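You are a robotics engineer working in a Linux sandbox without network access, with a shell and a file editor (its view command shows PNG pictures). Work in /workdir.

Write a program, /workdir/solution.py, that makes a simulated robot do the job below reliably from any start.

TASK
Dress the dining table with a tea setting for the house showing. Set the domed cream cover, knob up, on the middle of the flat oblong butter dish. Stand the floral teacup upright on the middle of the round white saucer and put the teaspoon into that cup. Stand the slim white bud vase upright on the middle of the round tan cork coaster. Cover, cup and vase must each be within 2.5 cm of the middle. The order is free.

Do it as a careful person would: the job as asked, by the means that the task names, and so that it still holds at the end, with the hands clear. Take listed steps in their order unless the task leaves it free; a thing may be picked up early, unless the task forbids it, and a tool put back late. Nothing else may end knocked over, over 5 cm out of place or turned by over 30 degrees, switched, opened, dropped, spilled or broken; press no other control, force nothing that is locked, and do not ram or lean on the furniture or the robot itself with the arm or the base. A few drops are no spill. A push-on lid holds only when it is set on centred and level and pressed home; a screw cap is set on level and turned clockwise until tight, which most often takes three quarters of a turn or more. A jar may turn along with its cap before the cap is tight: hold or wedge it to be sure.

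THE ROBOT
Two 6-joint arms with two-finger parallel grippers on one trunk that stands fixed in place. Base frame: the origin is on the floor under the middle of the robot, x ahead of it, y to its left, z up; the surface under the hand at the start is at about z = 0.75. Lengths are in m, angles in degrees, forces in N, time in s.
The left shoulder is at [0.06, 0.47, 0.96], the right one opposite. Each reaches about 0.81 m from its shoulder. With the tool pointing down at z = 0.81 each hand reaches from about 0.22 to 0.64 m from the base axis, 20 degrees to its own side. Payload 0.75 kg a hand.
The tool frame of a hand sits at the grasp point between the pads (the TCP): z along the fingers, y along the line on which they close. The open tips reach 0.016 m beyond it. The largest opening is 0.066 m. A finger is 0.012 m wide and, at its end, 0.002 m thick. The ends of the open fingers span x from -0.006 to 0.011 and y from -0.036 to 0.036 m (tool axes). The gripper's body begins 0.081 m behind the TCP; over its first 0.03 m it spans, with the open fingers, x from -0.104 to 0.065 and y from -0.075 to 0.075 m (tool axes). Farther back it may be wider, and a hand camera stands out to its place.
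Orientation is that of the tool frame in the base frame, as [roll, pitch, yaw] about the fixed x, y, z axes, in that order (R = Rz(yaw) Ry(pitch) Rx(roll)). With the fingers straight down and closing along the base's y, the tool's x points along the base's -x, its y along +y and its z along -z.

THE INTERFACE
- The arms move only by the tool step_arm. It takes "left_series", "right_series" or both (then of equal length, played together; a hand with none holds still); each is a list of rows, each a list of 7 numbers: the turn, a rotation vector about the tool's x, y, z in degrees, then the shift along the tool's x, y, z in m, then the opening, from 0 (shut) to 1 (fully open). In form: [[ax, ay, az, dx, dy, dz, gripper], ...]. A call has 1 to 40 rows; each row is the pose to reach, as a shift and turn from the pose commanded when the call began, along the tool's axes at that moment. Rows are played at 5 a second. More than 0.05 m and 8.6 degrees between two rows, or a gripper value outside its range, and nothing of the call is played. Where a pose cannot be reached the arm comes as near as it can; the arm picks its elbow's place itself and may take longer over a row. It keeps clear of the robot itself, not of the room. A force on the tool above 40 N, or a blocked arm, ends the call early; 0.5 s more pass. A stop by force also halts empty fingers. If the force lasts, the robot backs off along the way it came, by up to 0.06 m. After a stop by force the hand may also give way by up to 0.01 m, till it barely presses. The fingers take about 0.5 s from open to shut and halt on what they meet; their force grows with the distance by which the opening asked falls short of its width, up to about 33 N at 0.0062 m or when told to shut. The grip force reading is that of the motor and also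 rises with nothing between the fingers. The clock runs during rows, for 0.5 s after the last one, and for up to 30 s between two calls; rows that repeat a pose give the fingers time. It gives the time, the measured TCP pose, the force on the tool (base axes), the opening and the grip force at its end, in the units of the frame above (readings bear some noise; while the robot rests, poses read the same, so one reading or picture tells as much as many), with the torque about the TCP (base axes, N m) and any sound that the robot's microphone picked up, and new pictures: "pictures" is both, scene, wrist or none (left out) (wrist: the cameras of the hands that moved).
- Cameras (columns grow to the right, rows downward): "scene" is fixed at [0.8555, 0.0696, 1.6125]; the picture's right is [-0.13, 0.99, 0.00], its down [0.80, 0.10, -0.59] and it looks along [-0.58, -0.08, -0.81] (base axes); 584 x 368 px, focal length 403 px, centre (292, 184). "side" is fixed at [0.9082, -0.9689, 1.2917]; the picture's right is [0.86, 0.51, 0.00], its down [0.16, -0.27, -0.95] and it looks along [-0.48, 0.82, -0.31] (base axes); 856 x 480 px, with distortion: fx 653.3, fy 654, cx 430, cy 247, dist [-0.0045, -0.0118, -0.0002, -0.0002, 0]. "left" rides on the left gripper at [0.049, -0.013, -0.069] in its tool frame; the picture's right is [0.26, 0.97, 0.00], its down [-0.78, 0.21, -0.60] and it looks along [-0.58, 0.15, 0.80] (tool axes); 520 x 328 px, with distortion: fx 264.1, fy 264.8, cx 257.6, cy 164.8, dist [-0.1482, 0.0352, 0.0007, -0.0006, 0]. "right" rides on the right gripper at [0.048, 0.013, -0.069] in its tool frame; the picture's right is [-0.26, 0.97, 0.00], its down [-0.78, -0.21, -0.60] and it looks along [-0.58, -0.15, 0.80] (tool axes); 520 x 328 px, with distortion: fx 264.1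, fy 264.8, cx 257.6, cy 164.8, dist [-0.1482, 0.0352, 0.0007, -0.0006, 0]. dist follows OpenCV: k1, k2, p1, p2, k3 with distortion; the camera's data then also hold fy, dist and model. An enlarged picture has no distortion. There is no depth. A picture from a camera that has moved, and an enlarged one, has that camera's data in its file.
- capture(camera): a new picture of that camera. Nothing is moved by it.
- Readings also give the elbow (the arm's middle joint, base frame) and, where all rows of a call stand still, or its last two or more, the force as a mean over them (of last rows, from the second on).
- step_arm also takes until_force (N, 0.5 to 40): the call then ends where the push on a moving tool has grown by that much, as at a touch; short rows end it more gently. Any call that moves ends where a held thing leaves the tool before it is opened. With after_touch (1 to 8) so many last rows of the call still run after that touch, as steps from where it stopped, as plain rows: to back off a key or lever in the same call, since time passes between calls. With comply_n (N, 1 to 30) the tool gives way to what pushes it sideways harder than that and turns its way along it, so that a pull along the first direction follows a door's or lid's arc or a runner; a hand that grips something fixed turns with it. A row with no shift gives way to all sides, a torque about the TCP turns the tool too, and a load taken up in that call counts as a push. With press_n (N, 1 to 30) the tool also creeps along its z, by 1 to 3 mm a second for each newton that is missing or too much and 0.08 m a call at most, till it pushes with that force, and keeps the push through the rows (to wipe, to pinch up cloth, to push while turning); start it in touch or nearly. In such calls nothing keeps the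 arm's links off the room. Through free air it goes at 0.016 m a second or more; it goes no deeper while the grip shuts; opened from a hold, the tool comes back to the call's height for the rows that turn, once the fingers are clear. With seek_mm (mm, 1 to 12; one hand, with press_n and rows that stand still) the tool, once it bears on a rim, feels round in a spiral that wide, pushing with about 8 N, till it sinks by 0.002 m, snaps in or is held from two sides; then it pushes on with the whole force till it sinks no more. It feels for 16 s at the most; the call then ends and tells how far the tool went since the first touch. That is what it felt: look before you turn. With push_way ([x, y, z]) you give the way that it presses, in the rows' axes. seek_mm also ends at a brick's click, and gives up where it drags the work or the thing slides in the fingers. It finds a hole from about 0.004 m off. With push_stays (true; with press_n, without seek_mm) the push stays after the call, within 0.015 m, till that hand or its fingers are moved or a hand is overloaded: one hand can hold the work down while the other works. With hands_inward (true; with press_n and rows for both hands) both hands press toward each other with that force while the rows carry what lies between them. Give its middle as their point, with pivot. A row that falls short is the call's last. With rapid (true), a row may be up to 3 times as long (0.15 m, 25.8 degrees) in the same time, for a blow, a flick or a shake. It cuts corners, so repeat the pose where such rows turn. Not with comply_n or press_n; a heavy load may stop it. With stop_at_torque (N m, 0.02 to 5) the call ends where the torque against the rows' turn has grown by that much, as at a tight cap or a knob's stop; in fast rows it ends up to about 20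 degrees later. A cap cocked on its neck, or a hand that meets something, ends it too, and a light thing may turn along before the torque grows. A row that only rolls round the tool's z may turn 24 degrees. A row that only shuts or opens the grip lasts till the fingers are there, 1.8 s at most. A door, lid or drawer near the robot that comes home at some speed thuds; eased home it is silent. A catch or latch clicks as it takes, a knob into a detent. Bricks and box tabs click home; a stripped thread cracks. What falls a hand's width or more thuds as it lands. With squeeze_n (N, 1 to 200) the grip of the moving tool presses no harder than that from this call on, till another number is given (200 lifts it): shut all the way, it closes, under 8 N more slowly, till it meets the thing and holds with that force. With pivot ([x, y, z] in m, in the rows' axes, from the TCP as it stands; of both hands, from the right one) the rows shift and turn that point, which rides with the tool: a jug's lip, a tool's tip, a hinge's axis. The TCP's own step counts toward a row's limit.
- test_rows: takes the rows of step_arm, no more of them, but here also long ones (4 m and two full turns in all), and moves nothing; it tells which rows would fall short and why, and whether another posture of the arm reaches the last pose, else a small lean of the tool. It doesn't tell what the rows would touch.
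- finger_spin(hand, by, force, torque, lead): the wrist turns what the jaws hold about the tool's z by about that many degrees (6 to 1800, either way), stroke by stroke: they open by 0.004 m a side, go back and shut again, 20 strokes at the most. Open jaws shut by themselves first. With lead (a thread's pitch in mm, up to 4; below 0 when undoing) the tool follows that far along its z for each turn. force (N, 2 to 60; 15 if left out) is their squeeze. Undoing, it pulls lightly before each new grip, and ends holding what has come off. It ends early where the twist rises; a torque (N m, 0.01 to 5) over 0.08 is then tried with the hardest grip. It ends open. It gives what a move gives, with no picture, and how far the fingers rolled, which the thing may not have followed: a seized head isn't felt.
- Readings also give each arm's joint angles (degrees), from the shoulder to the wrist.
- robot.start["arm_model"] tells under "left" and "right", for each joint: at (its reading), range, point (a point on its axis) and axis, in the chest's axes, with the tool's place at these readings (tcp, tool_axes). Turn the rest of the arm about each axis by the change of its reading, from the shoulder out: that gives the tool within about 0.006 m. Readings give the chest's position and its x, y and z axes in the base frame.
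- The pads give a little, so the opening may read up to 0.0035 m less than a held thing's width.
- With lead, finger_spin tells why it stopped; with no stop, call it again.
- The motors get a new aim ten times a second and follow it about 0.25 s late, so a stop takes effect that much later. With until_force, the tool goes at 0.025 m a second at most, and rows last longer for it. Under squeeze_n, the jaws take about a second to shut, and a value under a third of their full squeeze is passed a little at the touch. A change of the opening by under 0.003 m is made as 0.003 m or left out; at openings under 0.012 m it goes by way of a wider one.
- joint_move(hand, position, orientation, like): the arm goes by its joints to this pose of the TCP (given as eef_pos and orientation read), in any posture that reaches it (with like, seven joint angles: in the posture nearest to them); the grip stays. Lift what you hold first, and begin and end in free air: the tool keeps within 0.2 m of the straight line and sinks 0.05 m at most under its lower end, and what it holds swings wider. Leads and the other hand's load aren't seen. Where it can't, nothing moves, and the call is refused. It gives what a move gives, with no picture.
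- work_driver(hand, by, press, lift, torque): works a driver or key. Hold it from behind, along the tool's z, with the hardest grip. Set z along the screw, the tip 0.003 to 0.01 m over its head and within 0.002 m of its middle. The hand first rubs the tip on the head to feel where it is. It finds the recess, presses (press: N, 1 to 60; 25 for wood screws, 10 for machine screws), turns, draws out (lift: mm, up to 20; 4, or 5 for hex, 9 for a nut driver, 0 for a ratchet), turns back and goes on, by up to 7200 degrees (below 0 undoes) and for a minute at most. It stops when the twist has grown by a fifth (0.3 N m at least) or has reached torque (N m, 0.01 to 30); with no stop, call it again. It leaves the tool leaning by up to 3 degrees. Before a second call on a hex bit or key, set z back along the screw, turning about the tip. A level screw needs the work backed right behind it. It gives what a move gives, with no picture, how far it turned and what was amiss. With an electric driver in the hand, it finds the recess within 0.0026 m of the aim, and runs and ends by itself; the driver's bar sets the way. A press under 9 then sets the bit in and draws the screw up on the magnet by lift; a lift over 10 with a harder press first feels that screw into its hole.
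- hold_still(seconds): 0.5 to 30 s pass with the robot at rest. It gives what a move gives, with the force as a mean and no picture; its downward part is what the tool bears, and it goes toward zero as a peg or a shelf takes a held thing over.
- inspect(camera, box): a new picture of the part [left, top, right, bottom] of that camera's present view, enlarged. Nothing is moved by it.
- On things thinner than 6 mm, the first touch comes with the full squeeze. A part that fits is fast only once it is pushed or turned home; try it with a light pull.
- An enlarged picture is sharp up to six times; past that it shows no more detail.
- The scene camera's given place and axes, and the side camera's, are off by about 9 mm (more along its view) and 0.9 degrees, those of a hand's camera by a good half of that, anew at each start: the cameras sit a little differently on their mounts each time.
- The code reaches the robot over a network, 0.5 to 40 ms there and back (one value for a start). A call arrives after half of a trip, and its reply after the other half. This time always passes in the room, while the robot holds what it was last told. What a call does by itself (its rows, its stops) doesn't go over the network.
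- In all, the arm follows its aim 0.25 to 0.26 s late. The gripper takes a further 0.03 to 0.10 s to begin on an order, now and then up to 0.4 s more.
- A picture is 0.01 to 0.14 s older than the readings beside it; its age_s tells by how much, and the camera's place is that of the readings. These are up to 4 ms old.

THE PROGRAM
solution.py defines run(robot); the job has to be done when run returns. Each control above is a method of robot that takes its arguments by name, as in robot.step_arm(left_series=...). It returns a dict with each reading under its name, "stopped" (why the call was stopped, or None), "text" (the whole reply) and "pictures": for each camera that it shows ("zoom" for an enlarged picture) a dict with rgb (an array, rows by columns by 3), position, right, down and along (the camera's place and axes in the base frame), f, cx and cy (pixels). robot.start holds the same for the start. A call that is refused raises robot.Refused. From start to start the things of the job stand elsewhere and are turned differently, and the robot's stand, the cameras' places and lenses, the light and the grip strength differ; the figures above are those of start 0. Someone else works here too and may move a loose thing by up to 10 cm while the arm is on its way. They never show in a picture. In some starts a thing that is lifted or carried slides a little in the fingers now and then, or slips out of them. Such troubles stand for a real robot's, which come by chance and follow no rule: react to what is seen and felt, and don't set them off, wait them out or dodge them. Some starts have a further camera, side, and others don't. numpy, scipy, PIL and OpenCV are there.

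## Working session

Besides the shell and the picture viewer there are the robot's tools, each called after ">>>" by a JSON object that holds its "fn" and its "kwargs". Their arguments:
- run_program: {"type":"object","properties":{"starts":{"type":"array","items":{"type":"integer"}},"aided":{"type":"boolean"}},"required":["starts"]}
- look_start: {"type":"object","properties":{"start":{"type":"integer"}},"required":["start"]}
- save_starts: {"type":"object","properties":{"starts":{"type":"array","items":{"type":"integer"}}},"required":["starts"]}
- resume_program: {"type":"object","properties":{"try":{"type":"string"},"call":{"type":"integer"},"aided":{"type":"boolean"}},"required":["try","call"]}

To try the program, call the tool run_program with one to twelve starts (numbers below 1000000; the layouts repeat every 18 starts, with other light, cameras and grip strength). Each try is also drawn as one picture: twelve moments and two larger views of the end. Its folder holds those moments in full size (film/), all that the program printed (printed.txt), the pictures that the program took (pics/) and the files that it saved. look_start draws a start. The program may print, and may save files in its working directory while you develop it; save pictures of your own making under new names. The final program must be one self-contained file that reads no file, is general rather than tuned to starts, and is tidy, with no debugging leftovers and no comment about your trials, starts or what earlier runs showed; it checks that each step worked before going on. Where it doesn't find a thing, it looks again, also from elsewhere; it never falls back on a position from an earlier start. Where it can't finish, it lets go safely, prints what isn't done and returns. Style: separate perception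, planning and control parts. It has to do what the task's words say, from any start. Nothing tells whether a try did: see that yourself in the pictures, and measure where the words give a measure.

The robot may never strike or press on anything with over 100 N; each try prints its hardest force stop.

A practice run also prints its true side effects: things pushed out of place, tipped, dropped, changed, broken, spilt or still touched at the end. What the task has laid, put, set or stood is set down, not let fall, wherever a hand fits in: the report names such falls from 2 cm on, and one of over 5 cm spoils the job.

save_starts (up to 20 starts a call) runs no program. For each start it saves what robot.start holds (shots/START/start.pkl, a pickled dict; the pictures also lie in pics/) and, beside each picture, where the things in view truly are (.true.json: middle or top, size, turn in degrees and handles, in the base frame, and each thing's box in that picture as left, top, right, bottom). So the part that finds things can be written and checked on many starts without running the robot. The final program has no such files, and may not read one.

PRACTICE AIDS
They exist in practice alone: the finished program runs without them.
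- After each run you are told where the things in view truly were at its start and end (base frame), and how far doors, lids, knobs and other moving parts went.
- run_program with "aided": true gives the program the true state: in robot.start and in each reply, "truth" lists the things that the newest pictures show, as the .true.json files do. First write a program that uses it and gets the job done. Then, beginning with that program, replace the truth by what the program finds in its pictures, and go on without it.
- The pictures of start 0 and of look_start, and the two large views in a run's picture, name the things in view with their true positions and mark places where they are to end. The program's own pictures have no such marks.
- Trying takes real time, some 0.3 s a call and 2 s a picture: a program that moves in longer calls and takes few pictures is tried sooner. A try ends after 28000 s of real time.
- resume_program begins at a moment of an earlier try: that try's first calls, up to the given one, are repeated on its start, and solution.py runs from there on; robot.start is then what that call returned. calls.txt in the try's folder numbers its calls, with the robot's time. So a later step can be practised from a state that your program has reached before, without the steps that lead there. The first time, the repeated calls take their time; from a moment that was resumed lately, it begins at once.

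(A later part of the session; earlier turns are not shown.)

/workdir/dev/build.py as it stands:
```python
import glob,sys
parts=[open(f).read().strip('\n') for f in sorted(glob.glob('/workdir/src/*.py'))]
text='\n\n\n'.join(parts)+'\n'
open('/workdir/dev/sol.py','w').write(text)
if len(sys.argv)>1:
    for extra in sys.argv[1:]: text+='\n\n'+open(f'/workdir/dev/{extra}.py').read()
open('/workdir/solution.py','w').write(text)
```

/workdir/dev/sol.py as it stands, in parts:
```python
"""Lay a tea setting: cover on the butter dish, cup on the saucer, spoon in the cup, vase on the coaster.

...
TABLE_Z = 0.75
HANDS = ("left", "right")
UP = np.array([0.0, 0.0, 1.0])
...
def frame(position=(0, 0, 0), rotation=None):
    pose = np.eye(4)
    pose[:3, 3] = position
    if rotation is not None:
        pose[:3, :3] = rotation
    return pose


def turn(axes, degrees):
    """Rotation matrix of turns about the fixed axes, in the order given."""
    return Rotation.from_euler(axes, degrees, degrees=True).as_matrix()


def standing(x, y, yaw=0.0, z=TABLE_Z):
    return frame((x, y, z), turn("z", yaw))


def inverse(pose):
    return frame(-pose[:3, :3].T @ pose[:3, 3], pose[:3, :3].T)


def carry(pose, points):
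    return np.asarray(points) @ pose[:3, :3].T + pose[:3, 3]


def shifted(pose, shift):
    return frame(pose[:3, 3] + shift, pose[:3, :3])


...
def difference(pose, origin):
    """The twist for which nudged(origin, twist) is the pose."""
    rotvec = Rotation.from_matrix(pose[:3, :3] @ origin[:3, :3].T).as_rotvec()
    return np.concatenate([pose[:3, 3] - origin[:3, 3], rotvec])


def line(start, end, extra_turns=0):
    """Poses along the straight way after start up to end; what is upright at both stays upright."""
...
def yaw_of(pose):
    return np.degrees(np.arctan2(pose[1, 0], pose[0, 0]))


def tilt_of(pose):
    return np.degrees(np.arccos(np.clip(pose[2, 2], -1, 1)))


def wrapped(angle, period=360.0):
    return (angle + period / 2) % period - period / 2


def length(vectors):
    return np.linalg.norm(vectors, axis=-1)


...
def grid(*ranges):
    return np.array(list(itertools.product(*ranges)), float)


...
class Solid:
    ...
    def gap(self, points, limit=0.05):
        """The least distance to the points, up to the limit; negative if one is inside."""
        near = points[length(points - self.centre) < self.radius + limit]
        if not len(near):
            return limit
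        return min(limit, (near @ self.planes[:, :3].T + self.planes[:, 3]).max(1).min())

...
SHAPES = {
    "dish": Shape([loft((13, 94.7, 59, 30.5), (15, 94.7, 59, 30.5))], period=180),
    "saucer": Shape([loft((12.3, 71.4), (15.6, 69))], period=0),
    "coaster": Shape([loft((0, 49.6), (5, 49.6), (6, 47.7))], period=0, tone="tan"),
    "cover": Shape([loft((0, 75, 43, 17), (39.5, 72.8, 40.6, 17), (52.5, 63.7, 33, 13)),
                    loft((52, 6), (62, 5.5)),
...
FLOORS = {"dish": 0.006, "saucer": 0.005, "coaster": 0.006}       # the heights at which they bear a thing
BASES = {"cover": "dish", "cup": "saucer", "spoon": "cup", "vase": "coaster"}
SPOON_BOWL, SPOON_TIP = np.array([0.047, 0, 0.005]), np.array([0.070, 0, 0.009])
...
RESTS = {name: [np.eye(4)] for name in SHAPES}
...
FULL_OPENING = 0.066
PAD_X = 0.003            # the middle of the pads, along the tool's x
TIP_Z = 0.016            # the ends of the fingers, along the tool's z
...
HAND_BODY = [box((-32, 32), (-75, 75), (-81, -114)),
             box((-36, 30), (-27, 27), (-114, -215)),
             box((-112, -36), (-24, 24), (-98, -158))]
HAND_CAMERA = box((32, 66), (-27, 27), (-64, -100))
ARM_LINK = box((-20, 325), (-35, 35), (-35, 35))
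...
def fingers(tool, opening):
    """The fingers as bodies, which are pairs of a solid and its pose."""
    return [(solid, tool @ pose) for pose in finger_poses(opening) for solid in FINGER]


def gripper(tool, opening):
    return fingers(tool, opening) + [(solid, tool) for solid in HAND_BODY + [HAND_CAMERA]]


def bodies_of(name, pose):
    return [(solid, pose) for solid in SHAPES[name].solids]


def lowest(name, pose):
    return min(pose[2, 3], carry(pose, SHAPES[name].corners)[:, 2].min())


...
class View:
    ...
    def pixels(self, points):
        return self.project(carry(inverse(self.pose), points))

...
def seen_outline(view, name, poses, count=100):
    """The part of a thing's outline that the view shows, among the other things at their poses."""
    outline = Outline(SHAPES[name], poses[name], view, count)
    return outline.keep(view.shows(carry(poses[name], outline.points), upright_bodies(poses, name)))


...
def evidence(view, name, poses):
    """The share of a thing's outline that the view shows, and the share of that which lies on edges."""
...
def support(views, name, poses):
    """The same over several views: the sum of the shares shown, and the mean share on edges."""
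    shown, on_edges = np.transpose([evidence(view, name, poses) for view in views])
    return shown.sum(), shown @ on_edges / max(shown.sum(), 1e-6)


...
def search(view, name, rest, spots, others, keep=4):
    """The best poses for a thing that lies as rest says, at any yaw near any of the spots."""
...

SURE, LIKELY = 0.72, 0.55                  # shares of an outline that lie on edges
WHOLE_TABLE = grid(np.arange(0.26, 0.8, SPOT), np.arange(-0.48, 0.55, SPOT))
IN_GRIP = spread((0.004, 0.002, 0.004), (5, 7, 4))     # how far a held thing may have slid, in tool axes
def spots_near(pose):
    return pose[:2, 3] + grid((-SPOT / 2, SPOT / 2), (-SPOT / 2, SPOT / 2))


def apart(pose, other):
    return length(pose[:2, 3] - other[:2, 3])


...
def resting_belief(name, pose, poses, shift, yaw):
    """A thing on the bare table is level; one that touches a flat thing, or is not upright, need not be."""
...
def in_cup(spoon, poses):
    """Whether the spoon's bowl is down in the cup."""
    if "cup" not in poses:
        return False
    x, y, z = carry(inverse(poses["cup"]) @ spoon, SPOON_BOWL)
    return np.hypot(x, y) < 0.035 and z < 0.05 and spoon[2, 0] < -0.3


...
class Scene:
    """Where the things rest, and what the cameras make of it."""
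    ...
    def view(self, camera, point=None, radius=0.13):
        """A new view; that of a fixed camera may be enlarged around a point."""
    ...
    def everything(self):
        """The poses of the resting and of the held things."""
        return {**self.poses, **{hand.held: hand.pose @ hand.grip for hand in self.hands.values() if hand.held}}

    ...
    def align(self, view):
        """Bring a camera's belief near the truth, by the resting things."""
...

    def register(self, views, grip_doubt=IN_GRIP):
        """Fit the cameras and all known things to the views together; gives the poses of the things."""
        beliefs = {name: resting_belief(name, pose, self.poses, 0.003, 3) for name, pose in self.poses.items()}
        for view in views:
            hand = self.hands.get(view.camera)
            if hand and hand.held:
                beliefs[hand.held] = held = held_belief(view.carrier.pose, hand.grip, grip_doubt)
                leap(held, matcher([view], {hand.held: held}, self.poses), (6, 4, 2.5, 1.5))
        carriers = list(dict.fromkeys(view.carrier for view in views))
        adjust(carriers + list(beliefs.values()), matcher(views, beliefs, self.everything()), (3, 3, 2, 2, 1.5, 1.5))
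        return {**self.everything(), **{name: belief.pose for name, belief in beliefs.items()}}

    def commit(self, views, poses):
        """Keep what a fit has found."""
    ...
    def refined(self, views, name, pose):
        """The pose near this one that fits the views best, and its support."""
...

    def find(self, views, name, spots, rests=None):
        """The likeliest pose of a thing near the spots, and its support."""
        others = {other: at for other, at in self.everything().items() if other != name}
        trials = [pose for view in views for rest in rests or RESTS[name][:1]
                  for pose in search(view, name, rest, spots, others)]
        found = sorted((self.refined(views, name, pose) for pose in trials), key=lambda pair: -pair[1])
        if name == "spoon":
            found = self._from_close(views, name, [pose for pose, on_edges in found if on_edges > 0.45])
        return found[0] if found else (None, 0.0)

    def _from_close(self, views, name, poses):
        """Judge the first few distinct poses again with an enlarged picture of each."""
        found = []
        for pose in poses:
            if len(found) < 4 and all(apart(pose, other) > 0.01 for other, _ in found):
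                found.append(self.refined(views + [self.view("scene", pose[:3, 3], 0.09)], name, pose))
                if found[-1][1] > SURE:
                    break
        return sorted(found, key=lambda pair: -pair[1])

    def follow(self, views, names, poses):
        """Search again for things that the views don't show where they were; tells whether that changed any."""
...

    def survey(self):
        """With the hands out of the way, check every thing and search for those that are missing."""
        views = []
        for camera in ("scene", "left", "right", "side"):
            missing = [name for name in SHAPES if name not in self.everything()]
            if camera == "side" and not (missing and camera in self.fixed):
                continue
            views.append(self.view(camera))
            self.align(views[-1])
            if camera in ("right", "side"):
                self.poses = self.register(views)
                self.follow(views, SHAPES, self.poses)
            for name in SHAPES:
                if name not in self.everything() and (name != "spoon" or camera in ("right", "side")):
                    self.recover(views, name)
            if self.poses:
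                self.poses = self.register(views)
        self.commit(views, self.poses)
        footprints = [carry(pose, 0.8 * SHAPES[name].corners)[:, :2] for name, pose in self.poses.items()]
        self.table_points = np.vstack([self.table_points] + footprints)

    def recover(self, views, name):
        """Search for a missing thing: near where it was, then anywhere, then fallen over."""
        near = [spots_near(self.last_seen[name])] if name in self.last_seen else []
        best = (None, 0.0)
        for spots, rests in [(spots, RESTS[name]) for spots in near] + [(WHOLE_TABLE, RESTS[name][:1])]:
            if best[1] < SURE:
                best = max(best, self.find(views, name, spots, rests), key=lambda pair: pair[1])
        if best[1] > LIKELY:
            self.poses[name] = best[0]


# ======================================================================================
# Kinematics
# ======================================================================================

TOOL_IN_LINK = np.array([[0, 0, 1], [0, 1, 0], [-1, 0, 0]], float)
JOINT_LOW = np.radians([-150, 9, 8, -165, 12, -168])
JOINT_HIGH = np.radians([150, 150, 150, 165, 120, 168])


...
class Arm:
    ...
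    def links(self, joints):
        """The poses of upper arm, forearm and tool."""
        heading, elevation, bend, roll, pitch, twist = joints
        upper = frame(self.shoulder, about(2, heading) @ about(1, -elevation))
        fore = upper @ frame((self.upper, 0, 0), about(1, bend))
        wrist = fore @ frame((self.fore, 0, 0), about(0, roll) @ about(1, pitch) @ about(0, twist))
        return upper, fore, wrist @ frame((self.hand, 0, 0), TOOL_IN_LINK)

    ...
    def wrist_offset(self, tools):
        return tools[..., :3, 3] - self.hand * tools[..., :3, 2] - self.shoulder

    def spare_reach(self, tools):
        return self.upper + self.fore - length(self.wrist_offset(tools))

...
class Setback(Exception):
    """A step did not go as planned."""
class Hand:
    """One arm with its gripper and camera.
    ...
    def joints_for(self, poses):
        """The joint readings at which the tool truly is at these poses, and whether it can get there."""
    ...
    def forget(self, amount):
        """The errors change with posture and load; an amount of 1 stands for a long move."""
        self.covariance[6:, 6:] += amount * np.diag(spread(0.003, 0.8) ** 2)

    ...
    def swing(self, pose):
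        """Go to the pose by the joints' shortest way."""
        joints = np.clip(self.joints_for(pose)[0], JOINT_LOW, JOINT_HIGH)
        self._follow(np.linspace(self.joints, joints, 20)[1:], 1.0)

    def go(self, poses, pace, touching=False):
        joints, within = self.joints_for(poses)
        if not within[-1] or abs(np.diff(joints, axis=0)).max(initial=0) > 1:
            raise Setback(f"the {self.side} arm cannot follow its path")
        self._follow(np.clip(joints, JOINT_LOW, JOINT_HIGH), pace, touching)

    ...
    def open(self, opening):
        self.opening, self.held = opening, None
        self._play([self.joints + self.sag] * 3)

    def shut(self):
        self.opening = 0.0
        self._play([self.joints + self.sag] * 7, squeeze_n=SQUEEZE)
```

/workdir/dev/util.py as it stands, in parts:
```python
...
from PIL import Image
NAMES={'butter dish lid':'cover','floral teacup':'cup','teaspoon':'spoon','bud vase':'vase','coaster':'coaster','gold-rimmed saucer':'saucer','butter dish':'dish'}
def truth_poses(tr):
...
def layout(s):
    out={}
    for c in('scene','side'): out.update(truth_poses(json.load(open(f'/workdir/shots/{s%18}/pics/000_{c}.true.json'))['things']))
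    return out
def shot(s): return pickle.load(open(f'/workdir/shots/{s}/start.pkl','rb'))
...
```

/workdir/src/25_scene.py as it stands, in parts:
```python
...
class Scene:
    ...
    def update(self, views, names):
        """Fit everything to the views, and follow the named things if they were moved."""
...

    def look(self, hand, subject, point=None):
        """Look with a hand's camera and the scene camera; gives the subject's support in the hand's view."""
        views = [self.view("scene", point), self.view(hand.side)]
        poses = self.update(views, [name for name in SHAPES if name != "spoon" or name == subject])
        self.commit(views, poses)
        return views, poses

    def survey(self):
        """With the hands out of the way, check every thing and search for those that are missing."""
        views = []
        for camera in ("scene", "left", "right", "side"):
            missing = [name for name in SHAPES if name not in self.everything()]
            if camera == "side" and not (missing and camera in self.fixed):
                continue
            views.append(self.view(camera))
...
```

View /tmp/a1.png

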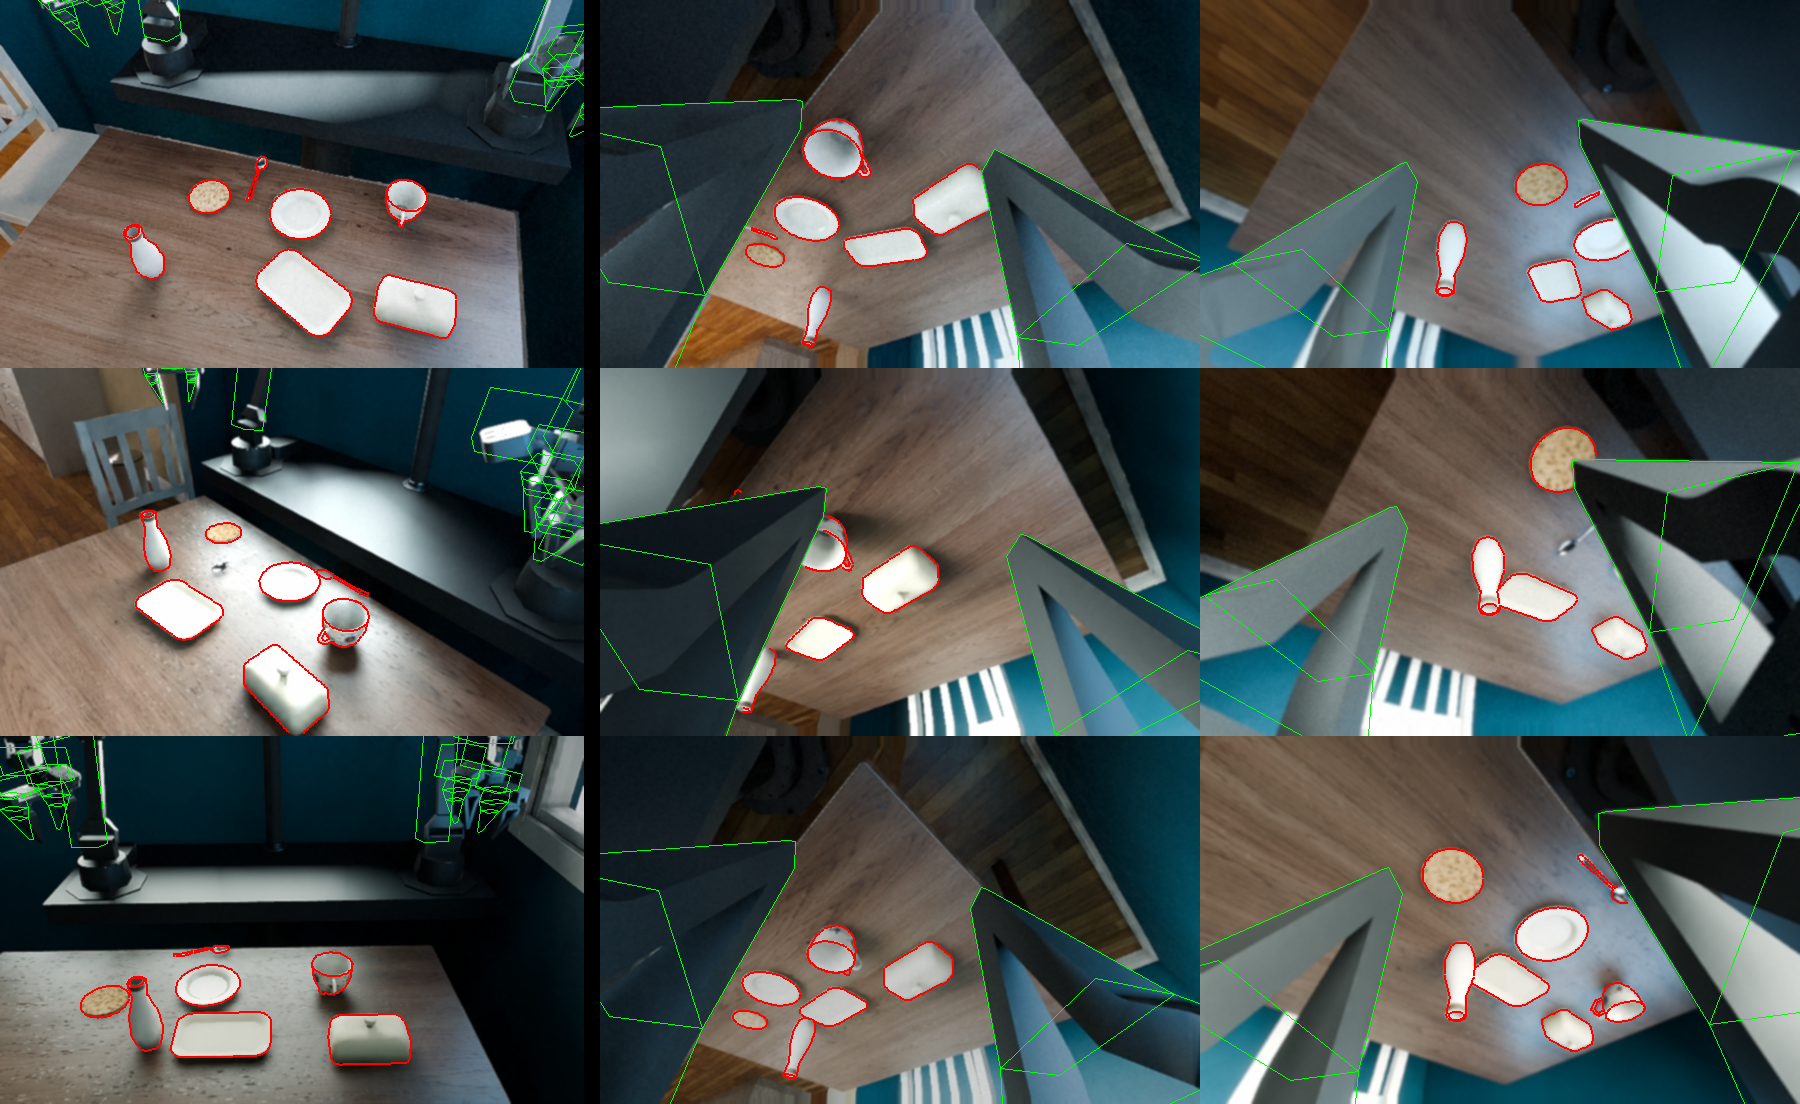

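```bash
cd /workdir && export OMP_NUM_THREADS=1 && python3 - <<'E'
p='/workdir/src/25_scene.py'; t=open(p).read()
t=t.replace('''    def register(self, views, grip_doubt=IN_GRIP):
        """Fit the cameras and all known things to the views together; gives the poses of the things."""
        beliefs = {name: resting_belief(name, pose, self.poses, 0.003, 3) for name, pose in self.poses.items()}''','''    def register(self, views, shift=0.003, grip_doubt=IN_GRIP):
        """Fit the cameras and all known things to the views together; gives the poses of the things."""
        beliefs = {name: resting_belief(name, pose, self.poses, shift, 3) for name, pose in self.poses.items()}''')
a=t.index('    def find(self'); b=t.index('    def _from_close')
t=t[:a]+'''    def find(self, views, name, spots, rests=None, judges=()):
        """The likeliest pose of a thing near the spots in the views, and its support in them and the judges."""
        others = {other: at for other, at in self.everything().items() if other != name}
        trials = [pose for view in views for rest in rests or RESTS[name][:1]
                  for pose in search(view, name, rest, spots, others)]
        views = [*views, *judges]
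        found = sorted((self.refined(views, name, pose) for pose in trials), key=lambda pair: -pair[1])
        if name == "spoon":
            found = self._from_close(views, name, [pose for pose, on_edges in found if on_edges > 0.5])
        return found[0] if found else (None, 0.0)

'''+t[b:]
a=t.index('    def survey(self')
t=t[:a]+'''    def survey(self):
        """With the hands out of the way, check every thing and search for those that are missing."""
        views = []
        for camera in ("scene", "left", "right", "side"):
            if camera == "side" and (camera not in self.fixed or len(self.everything()) == len(SHAPES)):
                continue
            views.append(self.view(camera))
            self.align(views[-1])
            if self.poses:
                self.poses = self.register(views, 0.02)
            if camera == "right":
                self.follow(views, SHAPES, self.poses)
            for name in SHAPES:
                if name not in self.everything() and (name != "spoon" or camera in ("right", "side")):
                    self.recover(views, name)
        self.face_cup(views)
        self.commit(views, self.register(views, 0.02))
        footprints = [carry(pose, 0.8 * SHAPES[name].corners)[:, :2] for name, pose in self.poses.items()]
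        self.table_points = np.vstack([self.table_points] + footprints)

    def face_cup(self, views):
        """The cup's turn shows only in its handle, so try them all."""
        if "cup" in self.poses:
            trials = [self.poses["cup"] @ frame(rotation=turn("z", yaw)) for yaw in range(0, 360, 10)]
            self.poses["cup"] = max(trials, key=lambda pose: support(views, "cup", {**self.poses, "cup": pose})[1])

    def recover(self, views, name):
        """Search for a missing thing: near where it was, then anywhere, then in enlarged pictures."""
        def searches():
            if name in self.last_seen:
                yield self.find(views, name, spots_near(self.last_seen[name]), RESTS[name])
            yield self.find(views, name, WHOLE_TABLE)
            if len(views) == 3:
                for x, y in grid((0.33, 0.57), (-0.12, 0.12, -0.36, 0.36)):
                    tile = self.view("scene", (x, y, TABLE_Z), 0.17)
                    yield self.find([tile], name, spots_near(standing(x, y)), RESTS[name], views)
        best = (None, 0.0)
        for found in searches():
            best = max(best, found, key=lambda pair: pair[1])
            if best[1] > SURE:
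                break
        if best[1] > LIKELY:
            self.poses[name] = best[0]
'''
t=t.replace("SURE, LIKELY = 0.72, 0.55 ","SURE, LIKELY = 0.72, 0.6  ")
open(p,'w').write(t)
E
cat > src/35_planning.py <<'E'
# ======================================================================================
# Planning
# ======================================================================================

OPENINGS = {"cover": 0.052, "vase": 0.064, "cup": 0.036, "spoon": 0.032}    # of the fingers on the way in and out
CARRY_HEIGHTS = (0.04, 0.10, 0.18)     # of a thing's lowest point over the table; the lowest free one is taken
HOVER_Z = TABLE_Z + 0.185              # a hand whose lowest point is here passes over everything
NEAR = 0.055                           # the length of the last, straight part of the way to a grasp


def tool_at(point, depth, azimuth, tilt, roll=0):
    """A tool that leans from the vertical and has the point between its pads, at the depth along its z."""
    rotation = turn("yxz", (180 - tilt, roll, azimuth))
    return frame(point - rotation @ (PAD_X, 0, depth), rotation)


def rim_grasp(bearing, side, tilt):
    """One finger in the cup and one outside, leaning so that the inner one lies along the wall."""
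    return tool_at(turn("z", bearing) @ (0.0412, 0, 0.046), 0.014, bearing + 90 * side, tilt, 10 * side)


# Tool poses in the frame of each thing.
GRASPS = {
    "cover": np.array([tool_at((0, 0, 0.067), 0.005, azimuth, tilt)
                       for azimuth in range(0, 360, 15) for tilt in (0, 15, 30, 40, 50)]),
    "vase": np.array([tool_at((0, 0, 0.126), 0.005, azimuth, tilt)
                      for azimuth in range(0, 360, 15) for tilt in (0, 15, 30, 45, 60)]),
    "cup": np.array([rim_grasp(bearing, side, tilt)
                     for bearing in range(60, 301, 15) for side in (1, -1) for tilt in (-15, 0, 15, 30)]),
    "spoon": np.array([tool_at((-0.030, 0, 0.005 * np.sin(np.radians(abs(tilt)))), TIP_Z, azimuth, tilt)
                       for azimuth in (0, 180) for tilt in range(-30, 41, 10)]),
}


def spoon_in_cup(azimuth):
    """The spoon in the cup's frame, its bowl on the floor and its stem just over the rim."""
    rotation = turn("yz", (SPOON_SLOPE, azimuth))
    return frame(turn("z", azimuth) @ (0.017, 0, 0.0125) - rotation @ SPOON_TIP, rotation)


SPOON_SLOPE = 49


def seats(name, poses):
    """The poses in which a thing is where the task wants it."""
    base = poses[BASES[name]]
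    if name == "spoon":
        return np.array([base @ spoon_in_cup(azimuth) for azimuth in range(0, 360, 15)])
    yaws = yaw_of(base) + np.arange(0, 360, SHAPES[name].period if name == "cover" else 15)
    return np.array([standing(*base[:2, 3], yaw, TABLE_Z + FLOORS[BASES[name]]) for yaw in yaws])


def backed_off(tool, distance):
    """The tool drawn back, halfway between its own axis and straight up."""
    way = UP - tool[:3, 2]
    return shifted(tool, distance * way / length(way))


def within_reach(hand, tool):
    """The pose, drawn toward the shoulder at its height if it is too far for the arm."""
    for _ in range(12):
        if hand.joints_for(tool)[0][2] > np.radians(24) and hand.arm.spare_reach(tool) > 0:
            break
        inward = -hand.arm.wrist_offset(tool) * (1, 1, 0)
        tool = shifted(tool, 0.008 * inward / length(inward))
    return tool


def bottom(bodies):
    return min(carry(pose, solid.corners)[:, 2].min() for solid, pose in bodies)


def hover_over(hand, tool):
    near = backed_off(tool, NEAR)
    return within_reach(hand, shifted(near, max(0.0, HOVER_Z - bottom(gripper(near, FULL_OPENING))) * UP))


def raised(hand, tool, name, grip, height):
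    return within_reach(hand, shifted(tool, (TABLE_Z + height - lowest(name, tool @ grip)) * UP))


def strain(hand, tools, reserve):
    """How awkward the tool poses are; infinite where the arm has less than the reserve, in degrees, left."""
    joints, within = hand.joints_for(tools)
    _, elevation, bend, roll, pitch, twist = np.moveaxis(np.degrees(joints), -1, 0)
    tilt = np.degrees(np.arccos(np.clip(-tools[..., 2, 2], -1, 1)))
    cost = (tilt / 35) ** 2 + (np.maximum(42 - bend, 0) / 14) ** 2 + (np.maximum(35 - pitch, 0) / 12) ** 2
    cost += (roll / 100) ** 2 + (twist / 150) ** 4
    spare = (joints > JOINT_LOW + np.radians(reserve) * np.array([1, 0.4, 2, 1, 1, 1])).all(-1)
    return np.where(within & spare & (joints < JOINT_HIGH - np.radians(reserve)).all(-1), cost, np.inf)


class Room:
    """The things that a hand and its load must keep clear of."""

    def __init__(self, poses, without=()):
        self.points = np.vstack([np.zeros((0, 3))] + [carry(pose, SHAPES[name].skin)
                                                      for name, pose in poses.items() if name not in without])

    def clears(self, bodies, margin):
        return all(solid.gap(carry(inverse(pose), self.points), margin) >= margin for solid, pose in bodies)


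class Planner:
    """Plans among the things as they rest now."""

    def __init__(self, scene):
        self.hands, self.poses, self.table_points = scene.hands, scene.poses, scene.table_points

    def hand_fits(self, hand, name, poses, tool, margin):
        """Whether the open hand can come to and go from a grasp, with the things at these poses."""
        others, itself = Room(poses, [name]), Room({name: poses[name]})
        near = backed_off(tool, NEAR)
        tools = [tool, backed_off(tool, NEAR / 2), near] + line(near, hover_over(hand, tool))[1::2]
        joints, within = hand.joints_for(tools)
        if not within.all() or abs(np.diff(joints, axis=0)).max() > 0.6:
            return False
        for step, at in zip(tools, joints):
            body = [(solid, step) for solid in HAND_BODY + [HAND_CAMERA]] + [(ARM_LINK, hand.arm.links(at)[1])]
            tips = fingers(step, OPENINGS[name])
            if bottom(body) < TABLE_Z + 0.02 or bottom(tips) < TABLE_Z - 0.002:
                return False
            if not (others.clears(body, margin) and itself.clears(body, 0.007) and others.clears(tips, 0.3 * margin)):
                return False
        return True

    def carry_path(self, hand, name, grip, start, end, margin):
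        """Tool poses that carry a thing from start to a place over end, low and round what is in the way."""
        room, lean = Room(self.poses, [name]), np.zeros(3)
        lean[:2] = np.cross(UP, end[:3, 3] - start[:3, 3])[:2] / max(apart(start, end), 1e-6)
        into_cup = name == "spoon" and in_cup(end @ grip, self.poses)
        for height, bow, turns in itertools.product(CARRY_HEIGHTS, (0, 0.06, -0.06, 0.12, -0.12), (0, 1, -1)):
            first = raised(hand, start, name, grip, height)
            last = raised(hand, end, name, grip, max(height, 0.095) if into_cup else height)
            across = line(first, last, turns)
            across = [shifted(tool, bow * lean * np.sin(np.pi * (index + 1) / len(across)))
                      for index, tool in enumerate(across)]
            down = [] if into_cup else line(last, raised(hand, end, name, grip, CARRY_HEIGHTS[0]))
            path = line(start, first) + across + down
            joints, within = hand.joints_for(path)
            if not within.all() or abs(np.diff(joints, axis=0)).max() > 0.6:
                continue
            if all(room.clears(gripper(tool, 0.03) + bodies_of(name, tool @ grip),
                               min(margin, 0.004 + 0.15 * apart(tool, start), 0.004 + 0.15 * apart(tool, end)))
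                   for tool in path[::-1] if lowest(name, tool @ grip) > TABLE_Z + 0.03):
                return path
        return None

    def transfer(self, name, start, goals, grasps, reserve=8):
        """The easiest way to take a thing from start to one of the goals: hand, grasp, goal and path.

        grasps maps each hand to the grasps that it may use. start is None for a thing that is held.
        """
        options = []
        for hand, choice in grasps.items():
            costs = strain(hand, goals[:, None] @ choice, reserve)
            if start is not None:
                costs = costs + strain(hand, start @ choice, reserve)
            facing = (hand.pose if start is None else start @ choice)[..., :3, 1]
            costs = costs + 0.2 * (1 - np.sum((goals[:, None] @ choice)[..., :3, 1] * facing, -1))
            options += [(costs[goal, grasp], hand, grasp, goal) for goal, grasp in np.argwhere(np.isfinite(costs))]
        options.sort(key=lambda option: option[0])
        for margin in (0.025, 0.012):
            takes, paths_tried = {}, 0
            for _, hand, index, goal in [option for option in options if option[0] < options[0][0] + 0.05 / margin]:
                grasp, goal = grasps[hand][index], goals[goal]
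                if (hand, index) not in takes:
                    takes[hand, index] = start is None or self.hand_fits(
                        hand, name, {**self.poses, name: start}, start @ grasp, margin)
                if takes[hand, index] and self.hand_fits(hand, name, {**self.poses, name: goal}, goal @ grasp, margin):
                    tool = hand.pose if start is None else start @ grasp
                    path = self.carry_path(hand, name, inverse(grasp), tool, goal @ grasp, margin)
                    if path:
                        return hand, grasp, goal, path
                    paths_tried += 1
                    if paths_tried > 5:
                        break
        return None

    def stopovers(self, name, start, grasps):
        """Free places on the table from which a hand can take the thing to its seat, the best first."""
        hull, room = ConvexHull(self.table_points), Room(self.poses, [name])
        shape, reach = SHAPES[name], 0.6 * SHAPES[name].radius
        spots = grid(np.arange(0.2, 0.8, 0.025), np.arange(-0.5, 0.5, 0.025))
        spots = spots[(spots @ hull.equations[:, :2].T + hull.equations[:, 2]).max(1) < -reach]
        places = np.array([standing(x, y, yaw) for x, y in spots for yaw in np.arange(0, shape.period or 1, 30)])
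        there, onward = np.full((2, len(places)), np.inf)
        for hand in self.hands.values():
            at_seat = strain(hand, seats(name, self.poses)[:, None] @ GRASPS[name], 8).min(0)
            useful = np.isfinite(at_seat)
            costs = strain(hand, places[:, None] @ GRASPS[name][useful], 8) + at_seat[useful]
            onward = np.minimum(onward, costs.min(1, initial=np.inf))
        for hand, choice in grasps.items():
            at_start = np.zeros(len(choice)) if start is None else strain(hand, start @ choice, 8)
            useful = np.isfinite(at_start)
            costs = strain(hand, places[:, None] @ choice[useful], 8) + at_start[useful]
            there = np.minimum(there, costs.min(1, initial=np.inf))
        order = [index for index in np.argsort(there + onward) if np.isfinite(there[index] + onward[index])]
        for margin in (0.025, 0.012):
            free = (places[index] for index in order if self.has_room(name, places[index], room, margin))
            for place in itertools.islice(free, 12):
                if self.transfer(name, place, seats(name, self.poses), self.all_grasps(name)):
                    yield place

    @staticmethod
    def has_room(name, place, room, margin):
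        """Whether the thing, with all that is under and over it, is clear of the others."""
        footprint = ConvexHull(carry(place, SHAPES[name].corners)[:, :2]).equations
        return (room.points[:, :2] @ footprint[:, :2].T + footprint[:, 2]).max(1).min(initial=1) > margin

    def all_grasps(self, name):
        return {hand: GRASPS[name] for hand in self.hands.values()}

    def plan(self, name, start, grasps, reserve=8):
        """A transfer to the thing's seat, or else to a stopover."""
        if BASES[name] not in self.poses:
            return None
        direct = self.transfer(name, start, seats(name, self.poses), grasps, reserve)
        if direct:
            return direct
        for place in self.stopovers(name, start, grasps):
            leg = self.transfer(name, start, place[None], grasps, reserve)
            if leg:
                return leg
        return None
E
cat > dev/t_plan.py <<'E'
from util import *
import sol
sol.true_mount=lambda p,m,o:m
np.set_printoptions(suppress=True,precision=2,linewidth=200)
for s in range(int(sys.argv[1]),int(sys.argv[2])):
    r=type('R',(),{'start':shot(s)}); hands={h:Hand(r,h) for h in HANDS}; sc=Scene(r,hands); sc.poses=layout(s)
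    sc.table_points=np.vstack([carry(pose, 0.8 * SHAPES[name].corners)[:, :2] for name, pose in sc.poses.items()])
    line_=f'{s:2d}'
    for name in BASES:
        for leg in range(3):
            t=time.time(); P=Planner(sc); pl=P.plan(name,sc.poses[name],P.all_grasps(name))
            if not pl: line_+=f' | {name} NONE {time.time()-t:.0f}s'; break
            hand,g,goal,path=pl; tl=lambda T:round(180-tilt_of(T))
            top=max(lowest(name,T@inverse(g)) for T in path)-TABLE_Z
            done=apart(goal,sc.poses[BASES[name]])<(0.06 if name=='spoon' else 0.001)
            line_+=f" | {name[:3]} {hand.side[0]} t{tl(sc.poses[name]@g)}/{tl(goal@g)} h{top*100:.0f} {time.time()-t:.0f}s"+('' if done else f' via {goal[:2,3]}')
            sc.poses={**sc.poses,name:goal}
            if done: break
    print(line_,flush=True)
E
python3 - <<'E'
p='/workdir/src/35_planning.py'; t=open(p).read()
t=t.replace("\n\nSPOON_SLOPE = 49\n","").replace("NEAR = 0.055 ","SPOON_SLOPE = 49                       # degrees from level, as it leans in the cup\nNEAR = 0.055 ")
open(p,'w').write(t)
E
python3 dev/build.py; cd dev; (python3 t_plan.py 0 9 > /tmp/o1 2>&1 &  python3 t_plan.py 9 18 > /tmp/o2 2>&1; wait); cat /tmp/o1 /tmp/o2; python3 -c "
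from sol import *
T=spoon_in_cup(0); print(lowest('spoon',T)); print(np.round(carry(T,[(x/1000,0,z/1000) for x,z in ((70,9.5),(63,3.8),(54,0),(40,0),(18,11.4),(-5,7.5),(-20,5),(-30,3.2),(-70,0.7))])*1000,1))"
```

```text
 0 | cov l t40/40 h4 0s | cup l t10/10 h4 0s | spo l t20/29 h10 0s | vas r t0/0 h4 0s
 1 | cov l t30/30 h4 0s | cup l t10/10 h4 0s | spo r t0/49 h9 0s | vas r t15/15 h4 0s
 2 | cov l t15/15 h4 0s via [0.5  0.03] | cov r t30/30 h4 0s | cup l t10/10 h4 0s | spo r t10/39 h9 0s | vas r t0/0 h4 0s
 3 | cov l t30/30 h4 0s | cup l t10/10 h4 0s | spo l t20/29 h10 0s | vas r t0/0 h4 0s
 4 | cov l t30/30 h4 0s | cup l t10/10 h4 0s | spo r t10/39 h9 0s | vas r t0/0 h4 0s
 5 | cov l t0/0 h10 0s via [0.47 0.1 ] | cov r t40/40 h4 0s | cup l t10/10 h4 0s | spo r t20/29 h9 0s | vas r t0/0 h4 0s
 6 | cov l t15/15 h10 0s via [0.4 0. ] | cov r t30/30 h4 0s | cup r t31/31 h4 0s | spo r t10/39 h9 0s | vas r t15/15 h4 0s
 7 | cov l t0/0 h4 0s via [0.52 0.15] | cov l t50/50 h4 0s | cup l t10/10 h4 0s | spo r t10/39 h9 0s | vas r t0/0 h4 0s
 8 | cov l t0/0 h4 0s via [0.45 0.1 ] | cov r t40/40 h4 0s | cup l t10/10 h4 0s | spo r t10/39 h9 0s | vas r t0/0 h4 0s
 9 | cov l t50/50 h4 0s | cup l t10/10 h4 0s | spo r t20/29 h9 0s | vas r t15/15 h4 0s
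10 | cov l t30/30 h4 0s | cup l t10/10 h4 0s | spo r t10/39 h9 0s | vas r t15/15 h4 0s
11 | cov l t50/50 h4 0s | cup l t10/10 h4 0s | spo r t0/49 h9 0s | vas r t0/0 h4 0s
12 | cov l t15/15 h4 0s | cup l t10/10 h4 0s | spo l t0/49 h9 0s | vas r t30/30 h4 0s
13 | cov l t50/50 h4 0s | cup l t10/10 h4 0s | spo r t0/49 h9 0s | vas r t0/0 h4 0s
14 | cov l t30/30 h4 0s | cup l t10/10 h4 0s | spo l t20/29 h9 0s | vas r t15/15 h4 0s
15 | cov l t50/50 h10 0s | cup l t10/10 h4 0s | spo l t0/49 h9 0s | vas r t15/15 h4 0s
16 | cov l t30/30 h4 0s | cup l t10/10 h4 0s | spo l t20/29 h9 0s | vas r t0/0 h4 0s
17 | cov l t50/50 h4 0s | cup l t10/10 h4 0s | spo r t0/49 h9 0s | vas r t30/30 h4 0s
0.012828029514495257
[[ 17.4   0.   12.8]
 [  8.5   0.   14.4]
 [ -0.3   0.   18.7]
 [ -9.5   0.   29.2]
 [-15.3   0.   53.3]
 [-33.3   0.   68.1]
 [-45.1   0.   77.8]
 [-53.    0.   84.2]
 [-81.1   0.  112.7]]
```

```bash
cd /workdir && export OMP_NUM_THREADS=1 && python3 - <<'E'
p='/workdir/src/35_planning.py'; t=open(p).read()
t=t.replace("SPOON_SLOPE = 49","SPOON_SLOPE = 45").replace("(0.017, 0, 0.0125)","(0.017, 0, 0.011)")
open(p,'w').write(t)
p='/workdir/src/25_scene.py'; t=open(p).read()
a=t.index('    def look(self'); b=t.index('    def survey(self')
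t=t[:a]+'''    def look(self, hand, subject, point=None):
        """Look with a hand's camera and the scene camera; tells whether the subject is where it is believed."""
        views = [self.view("scene", point), self.view(hand.side)]
        poses = self.update(views, [name for name in SHAPES if name != "spoon" or name == subject])
        if hand.held and evidence(views[1], subject, poses)[1] < SURE:
            slid = self.register(views, grip_doubt=3 * IN_GRIP)
            poses = slid if support(views, subject, slid)[1] > support(views, subject, poses)[1] else self.register(views)
        self.commit(views, poses)
        if subject not in poses:
            return False
        shown, on_edges = evidence(views[1], subject, poses)
        return shown > 0.1 and on_edges > 0.5

'''+t[b:]
open(p,'w').write(t)
E
cat > src/50_task.py <<'E'
# ======================================================================================
# The task
# ======================================================================================

ROUNDS = 16
# Where the left hand waits and looks from (x, y, z, azimuth); the right one mirrors it.
VIEWPOINTS = [(0.30, 0.46, 1.08, -72), (0.28, 0.20, 1.08, -15), (0.50, 0.30, 1.08, -90), (0.30, 0.40, 1.08, -20)]
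HELD_WIDTHS = {"cover": 0.008, "vase": 0.018, "cup": -1, "spoon": -1}   # the least, while it is in the fingers
STEPS = {"cover": "set the cover on the butter dish", "cup": "stand the cup on the saucer",
         "spoon": "put the spoon into the cup", "vase": "stand the vase on the coaster"}


def is_done(name, poses):
    if name not in poses or BASES[name] not in poses:
        return False
    pose, base = poses[name], poses[BASES[name]]
    if name == "spoon":
        return in_cup(pose, poses)
    askew = name == "cover" and abs(wrapped(yaw_of(pose) - yaw_of(base), 180)) > 15
    return apart(pose, base) < 0.012 and tilt_of(pose) < 8 and not askew


def disturbed(before, now):
    """Whether any thing has gone, or is so far from where it was that a plan no longer holds."""
    changes = [difference(now[name], before[name]) for name in before if name in now]
    return len(changes) < len(before) or any(length(change[:3]) > 0.015 or length(change[3:]) > 0.25
                                             for change in changes)


def withdraw(hand, viewpoint=0):
    """Rise clear of the things, and go to a viewpoint."""
    if bottom(gripper(hand.pose, hand.width)) < HOVER_Z - 0.02:
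        near = within_reach(hand, backed_off(hand.pose, NEAR))
        hand.go(line(hand.pose, near) + line(near, hover_over(hand, hand.pose)), 0.6)
    x, y, z, azimuth = VIEWPOINTS[viewpoint % len(VIEWPOINTS)]
    mirror = 1 if hand.side == "left" else -1
    place = tool_at((x, mirror * y, z), 0, mirror * azimuth, 5)
    if length(difference(place, hand.pose)[:3]) > 0.05 or hand.opening < FULL_OPENING:
        hand.opening = FULL_OPENING
        hand.swing(place)


def check_hold(scene, hand, point=None):
    name = hand.held
    if hand.width < HELD_WIDTHS[name] or not scene.look(hand, name, point):
        raise Setback(f"the {name} is not in the fingers")


def pick_up(scene, hand, name, grasp):
    """Close in on a thing, looking at each stage, grip it and lift it."""
    planned = dict(scene.poses)

    def target():
        if not scene.look(hand, name) or disturbed(planned, scene.poses):
            raise Setback(f"the table has changed on the way to the {name}")
        return scene.poses[name] @ grasp

    hand.opening = OPENINGS[name]
    hand.swing(hover_over(hand, planned[name] @ grasp))
    hand.reach(backed_off(target(), NEAR), 0.6, 0.003)
    on_table = name == "spoon"
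    hand.reach(shifted(target(), 0.006 * on_table * UP), 0.3)
    tool = target()
    hand.reach(shifted(tool, 0.004 * on_table * UP), 0.2)
    if on_table:
        hand.go(line(hand.pose, shifted(tool, -0.0015 * UP)), 0.1, touching=True)
    hand.shut()
    if hand.width < HELD_WIDTHS[name]:
        raise Setback(f"the fingers missed the {name}")
    hand.held, hand.grip = name, inverse(hand.pose) @ scene.poses.pop(name)
    hand.forget(0.5)
    hand.go(line(hand.pose, raised(hand, hand.pose, name, hand.grip, CARRY_HEIGHTS[0])), 0.3)
    check_hold(scene, hand)


def set_down(scene, hand, goal):
    """Lower the held thing till it rests at the goal, and let go."""
    name = hand.held
    hand.reach(shifted(goal, 0.004 * UP) @ inverse(hand.grip), 0.2)
    hand.go(line(hand.pose, shifted(goal, -0.002 * UP) @ inverse(hand.grip)), 0.1, touching=True)
    hand.open(OPENINGS[name])
    hand.forget(0.5)
    scene.poses[name] = goal


def deliver(scene, hand):
    """Carry the held thing to its seat, or to a stopover, or else back."""
    name = hand.held
    for _ in range(5):
        planned, planner, grasps = dict(scene.poses), Planner(scene), {hand: inverse(hand.grip)[None]}
        plan = planner.plan(name, None, grasps, 2) or planner.transfer(name, None, scene.last_seen[name][None], grasps, 0)
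        if not plan:
            break
        _, _, goal, path = plan
        hand.go(path, 0.6)
        for height in (0.015, None):
            check_hold(scene, hand, goal[:3, 3])
            if disturbed(planned, scene.poses):
                break
            if BASES[name] in scene.poses:
                seat = min(seats(name, scene.poses), key=lambda seat: length(difference(seat, goal)))
                goal = seat if length(difference(seat, goal)[:3]) < 0.02 else goal
            if height is None:
                return set_down(scene, hand, goal)
            hand.reach(shifted(goal, height * UP) @ inverse(hand.grip), 0.3, 0.002)
    raise Setback(f"there is no way to carry the {name}")


def next_step(scene):
    """The first open step for which there is a plan, with its hand and grasp."""
    planner = Planner(scene)
    for name in STEPS:
        ready = name != "spoon" or is_done("cup", scene.poses)
        if ready and name in scene.poses and not is_done(name, scene.poses):
            plan = planner.plan(name, scene.poses[name], planner.all_grasps(name))
            if plan:
                return name, plan[0], plan[1]
    return None


def run(robot):
    hands = {side: Hand(robot, side) for side in HANDS}
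    scene, fruitless = Scene(robot, hands), 0
    for _ in range(ROUNDS):
        try:
            for hand in hands.values():
                if hand.opening == 0:
                    hand.open(0.04)
                withdraw(hand, fruitless)
            scene.survey()
            if all(is_done(name, scene.poses) for name in STEPS) or fruitless == len(VIEWPOINTS):
                break
            step = next_step(scene)
            fruitless = 0 if step else fruitless + 1
            if step:
                name, hand, grasp = step
                for other in hands.values():
                    withdraw(other)
                pick_up(scene, hand, name, grasp)
                deliver(scene, hand)
        except (Setback, robot.Refused) as setback:
            print(setback)
    for name, step in STEPS.items():
        print(("done: " if is_done(name, scene.poses) else "NOT done: ") + step)
E
cat > dev/x_debug.py <<'E'
# ---------------------------------------------------------------- debug wrappers (dev only)
import time as _time, pickle as _pickle, traceback as _tb
_NAMES={'butter dish lid':'cover','floral teacup':'cup','teaspoon':'spoon','bud vase':'vase','coaster':'coaster','gold-rimmed saucer':'saucer','butter dish':'dish'}
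_log=open('log.txt','w'); _S={'n':0,'truth':{},'t':0,'calls':0}
np.set_printoptions(suppress=True,precision=1,linewidth=220)
def _p(*a): print(f"[{_S['calls']} {_S['t']:.0f}s]",*a,file=_log,flush=True)
_print=print
class _Robot:
    def __init__(s,r): s._r=r; s.start=r.start; s.Refused=r.Refused; s._take(r.start)
    def _take(s,rep):
        _S['t']=rep.get('time',_S['t'])
        for o in rep.get('truth') or []:
            if o['name'] in _NAMES and 'centre' in o: _S['truth'][_NAMES[o['name']]]=o
        if rep.get('stopped'): _p('STOPPED',rep['stopped'],'|',rep['text'][:300].replace('\n',' '))
        for l in rep.get('text','').split('\n'):
            if any(w in l.lower() for w in ('sound','heard','thud','short')): _p('TEXT',l[:200])
    def __getattr__(s,k):
        f=getattr(s._r,k)
        def g(**kw):
            rep=f(**kw); _S['calls']+=1; s._take(rep); return rep
        return g
def _draw(view,poses):
    im=np.ascontiguousarray((255*(np.clip(view.image,0,255)/255)**0.8).astype(np.uint8))
    for name in poses:
        o=seen_outline(view,name,poses,90)
        for p in view.pixels(carry(poses[name],o.points)):
            x,y=np.round(p).astype(int)
            if 0<=x<im.shape[1] and 0<=y<im.shape[0]: im[y:y+2,x:x+2]=(255,0,0)
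    return cv2.resize(im,(600,368))
_MID={'cover':(0,0,.0372),'cup':(.0143,0,.033),'vase':(0,0,.075),'spoon':(0,0,.0068),'dish':(0,0,.0075),'saucer':(0,0,.0078),'coaster':(0,0,.003)}
_commit=Scene.commit
def _c(self,views,poses):
    before={s:h.pose for s,h in self.hands.items()}; grips={s:h.grip for s,h in self.hands.items()}
    _commit(self,views,poses); _S['n']+=1; n=_S['n']
    cv2.imwrite(f'look{n:02d}.jpg',np.hstack([_draw(v,poses) for v in views[:3]])[...,::-1])
    _p(f'LOOK {n}',' '.join(f"{name[:3]}:"+'/'.join(('%d'%(e*100) if s>0.15 else '-') for s,e in [evidence(v,name,poses) for v in views]) for name in poses))
    for v in views:
        if v.camera in self.hands:
            h=self.hands[v.camera]; sc=[1e3,1e3,1e3,57,57,57]
            _p('   ',v.camera,'corr',difference(h.pose,before[v.camera])*sc,f'w {h.width*1e3:.1f}',*(['grip',difference(h.grip,grips[v.camera])[3:]*57,(carry(h.grip,_MID[h.held])-carry(grips[v.camera],_MID[h.held]))*1e3,f'tilt {tilt_of(poses[h.held]):.1f}'] if h.held else []))
    if _S['truth']:
        e={k:(carry(poses[k],_MID[k])-_S['truth'][k]['centre'])*1e3 for k in poses if k in _S['truth']}
        g=np.median(list(e.values()),0)*[1,1,0]
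        _p('    err',g,' '.join(f"{k[:3]}{x-g}"+(f"t{_S['truth'][k].get('tilt')}" if _S['truth'][k].get('tilt') else '') for k,x in e.items() if length(x-g)>3 or _S['truth'][k].get('tilt')))
Scene.commit=_c
def _wrap(f,show):
    def g(*a,**k):
        t=_time.process_time()
        try: r=f(*a,**k)
        except Setback as e: _p('SETBACK in',f.__name__,e); raise
        _p(f.__name__,show(r,*a),f'cpu {_time.process_time()-t:.1f}'); return r
    return g
Scene.find=_wrap(Scene.find,lambda r,s,v,n,sp,*a:f'{n} spots {len(sp)} -> {None if r[0] is None else np.round(r[0][:3,3]*1e3)} {r[1]:.2f}')
Planner.plan=_wrap(Planner.plan,lambda r,s,n,*a:f'{n} '+('none' if not r else f'{r[0].side} goal {np.round(r[2][:3,3]*1e3)} tilt {180-tilt_of(r[2]@r[1]):.0f} top {max(T[2,3] for T in r[3]):.2f} q {np.degrees(r[0].joints_for(r[2]@r[1])[0]).round()}'))
Hand.reach=_wrap(Hand.reach,lambda r,h,T,*a:f'miss {difference(T,h.pose)*[1e3,1e3,1e3,57,57,57]}')
Hand.shut=_wrap(Hand.shut,lambda r,h:f'width {h.width*1e3:.1f} z {h.pose[2,3]*1e3:.1f}')
Hand.open=_wrap(Hand.open,lambda r,h,o:f'width {h.width*1e3:.1f} z {h.pose[2,3]*1e3:.1f}')
for _n in ('pick_up','deliver','set_down'): globals()[_n]=_wrap(globals()[_n],lambda r,*a:'ok')
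_run=run
def run(robot):
    try: _run(_Robot(robot))
    except Exception: _p(_tb.format_exc()); raise
    _print('looks',_S['n'],'cpu',round(_time.process_time()))
E
python3 dev/build.py x_debug
```

```text
(no output)
```

>>> {"fn": "run_program", "kwargs": {"starts": [0], "aided": true}}

```text
start 0: the program ran to its end; ended at 245 s after 131 calls; force stops 0; side effects: none; picture: runs/006_start0/film.png
truly, at the start (base frame, m): butter dish lid middle [0.555, 0.227, 0.787], turned 90.0 degrees; butter dish top [0.576, -0.008, 0.756], turned 94.0 degrees; floral teacup middle [0.325, 0.196, 0.783], turned 0.0 degrees; saucer top [0.39, 0.047, 0.755], turned 0.0 degrees; teaspoon middle [0.337, -0.064, 0.757], turned 5.0 degrees; bud vase middle [0.516, -0.227, 0.825], turned -13.0 degrees; coaster top [0.358, -0.203, 0.756], turned 74.0 degrees; coaster middle [0.358, -0.203, 0.753], turned 74.0 degrees; gold-rimmed saucer middle [0.39, 0.047, 0.759], turned 0.0 degrees; butter dish middle [0.576, -0.008, 0.758], turned 94.0 degrees
truly, at the end (base frame, m): butter dish lid middle [0.555, 0.227, 0.787], turned 90.0 degrees; butter dish top [0.576, -0.008, 0.756], turned 94.0 degrees; floral teacup middle [0.325, 0.196, 0.783], turned 0.0 degrees; saucer top [0.39, 0.047, 0.755], turned 0.0 degrees; teaspoon middle [0.337, -0.064, 0.757], turned 5.0 degrees; bud vase middle [0.516, -0.227, 0.825], turned -13.0 degrees; coaster top [0.358, -0.203, 0.756], turned 74.0 degrees; gold-rimmed saucer middle [0.39, 0.047, 0.759], turned 0.0 degrees; butter dish middle [0.576, -0.008, 0.758], turned 94.0 degrees; coaster middle [0.358, -0.203, 0.753], turned 74.0 degrees
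the table has changed on the way to the cover
the table has changed on the way to the cover
the table has changed on the way to the cover
the table has changed on the way to the cover
the table has changed on the way to the cover
the table has changed on the way to the cover
the table has changed on the way to the cover
the table has changed on the way to the cover
the table has changed on the way to the cover
the table has changed on the way to the cover
the table has changed on the way to the cover
the table has changed on the way to the cover
the table has changed on the way to the cover
the table has changed on the way to the cover
the table has changed on the way to the cover
the table has changed on the way to the cover
NOT done: set the cover on the butter dish
NOT done: stand the cup on the saucer
NOT done: put the spoon into the cup
NOT done: stand the vase on the coaster
looks 32 cpu 103
```

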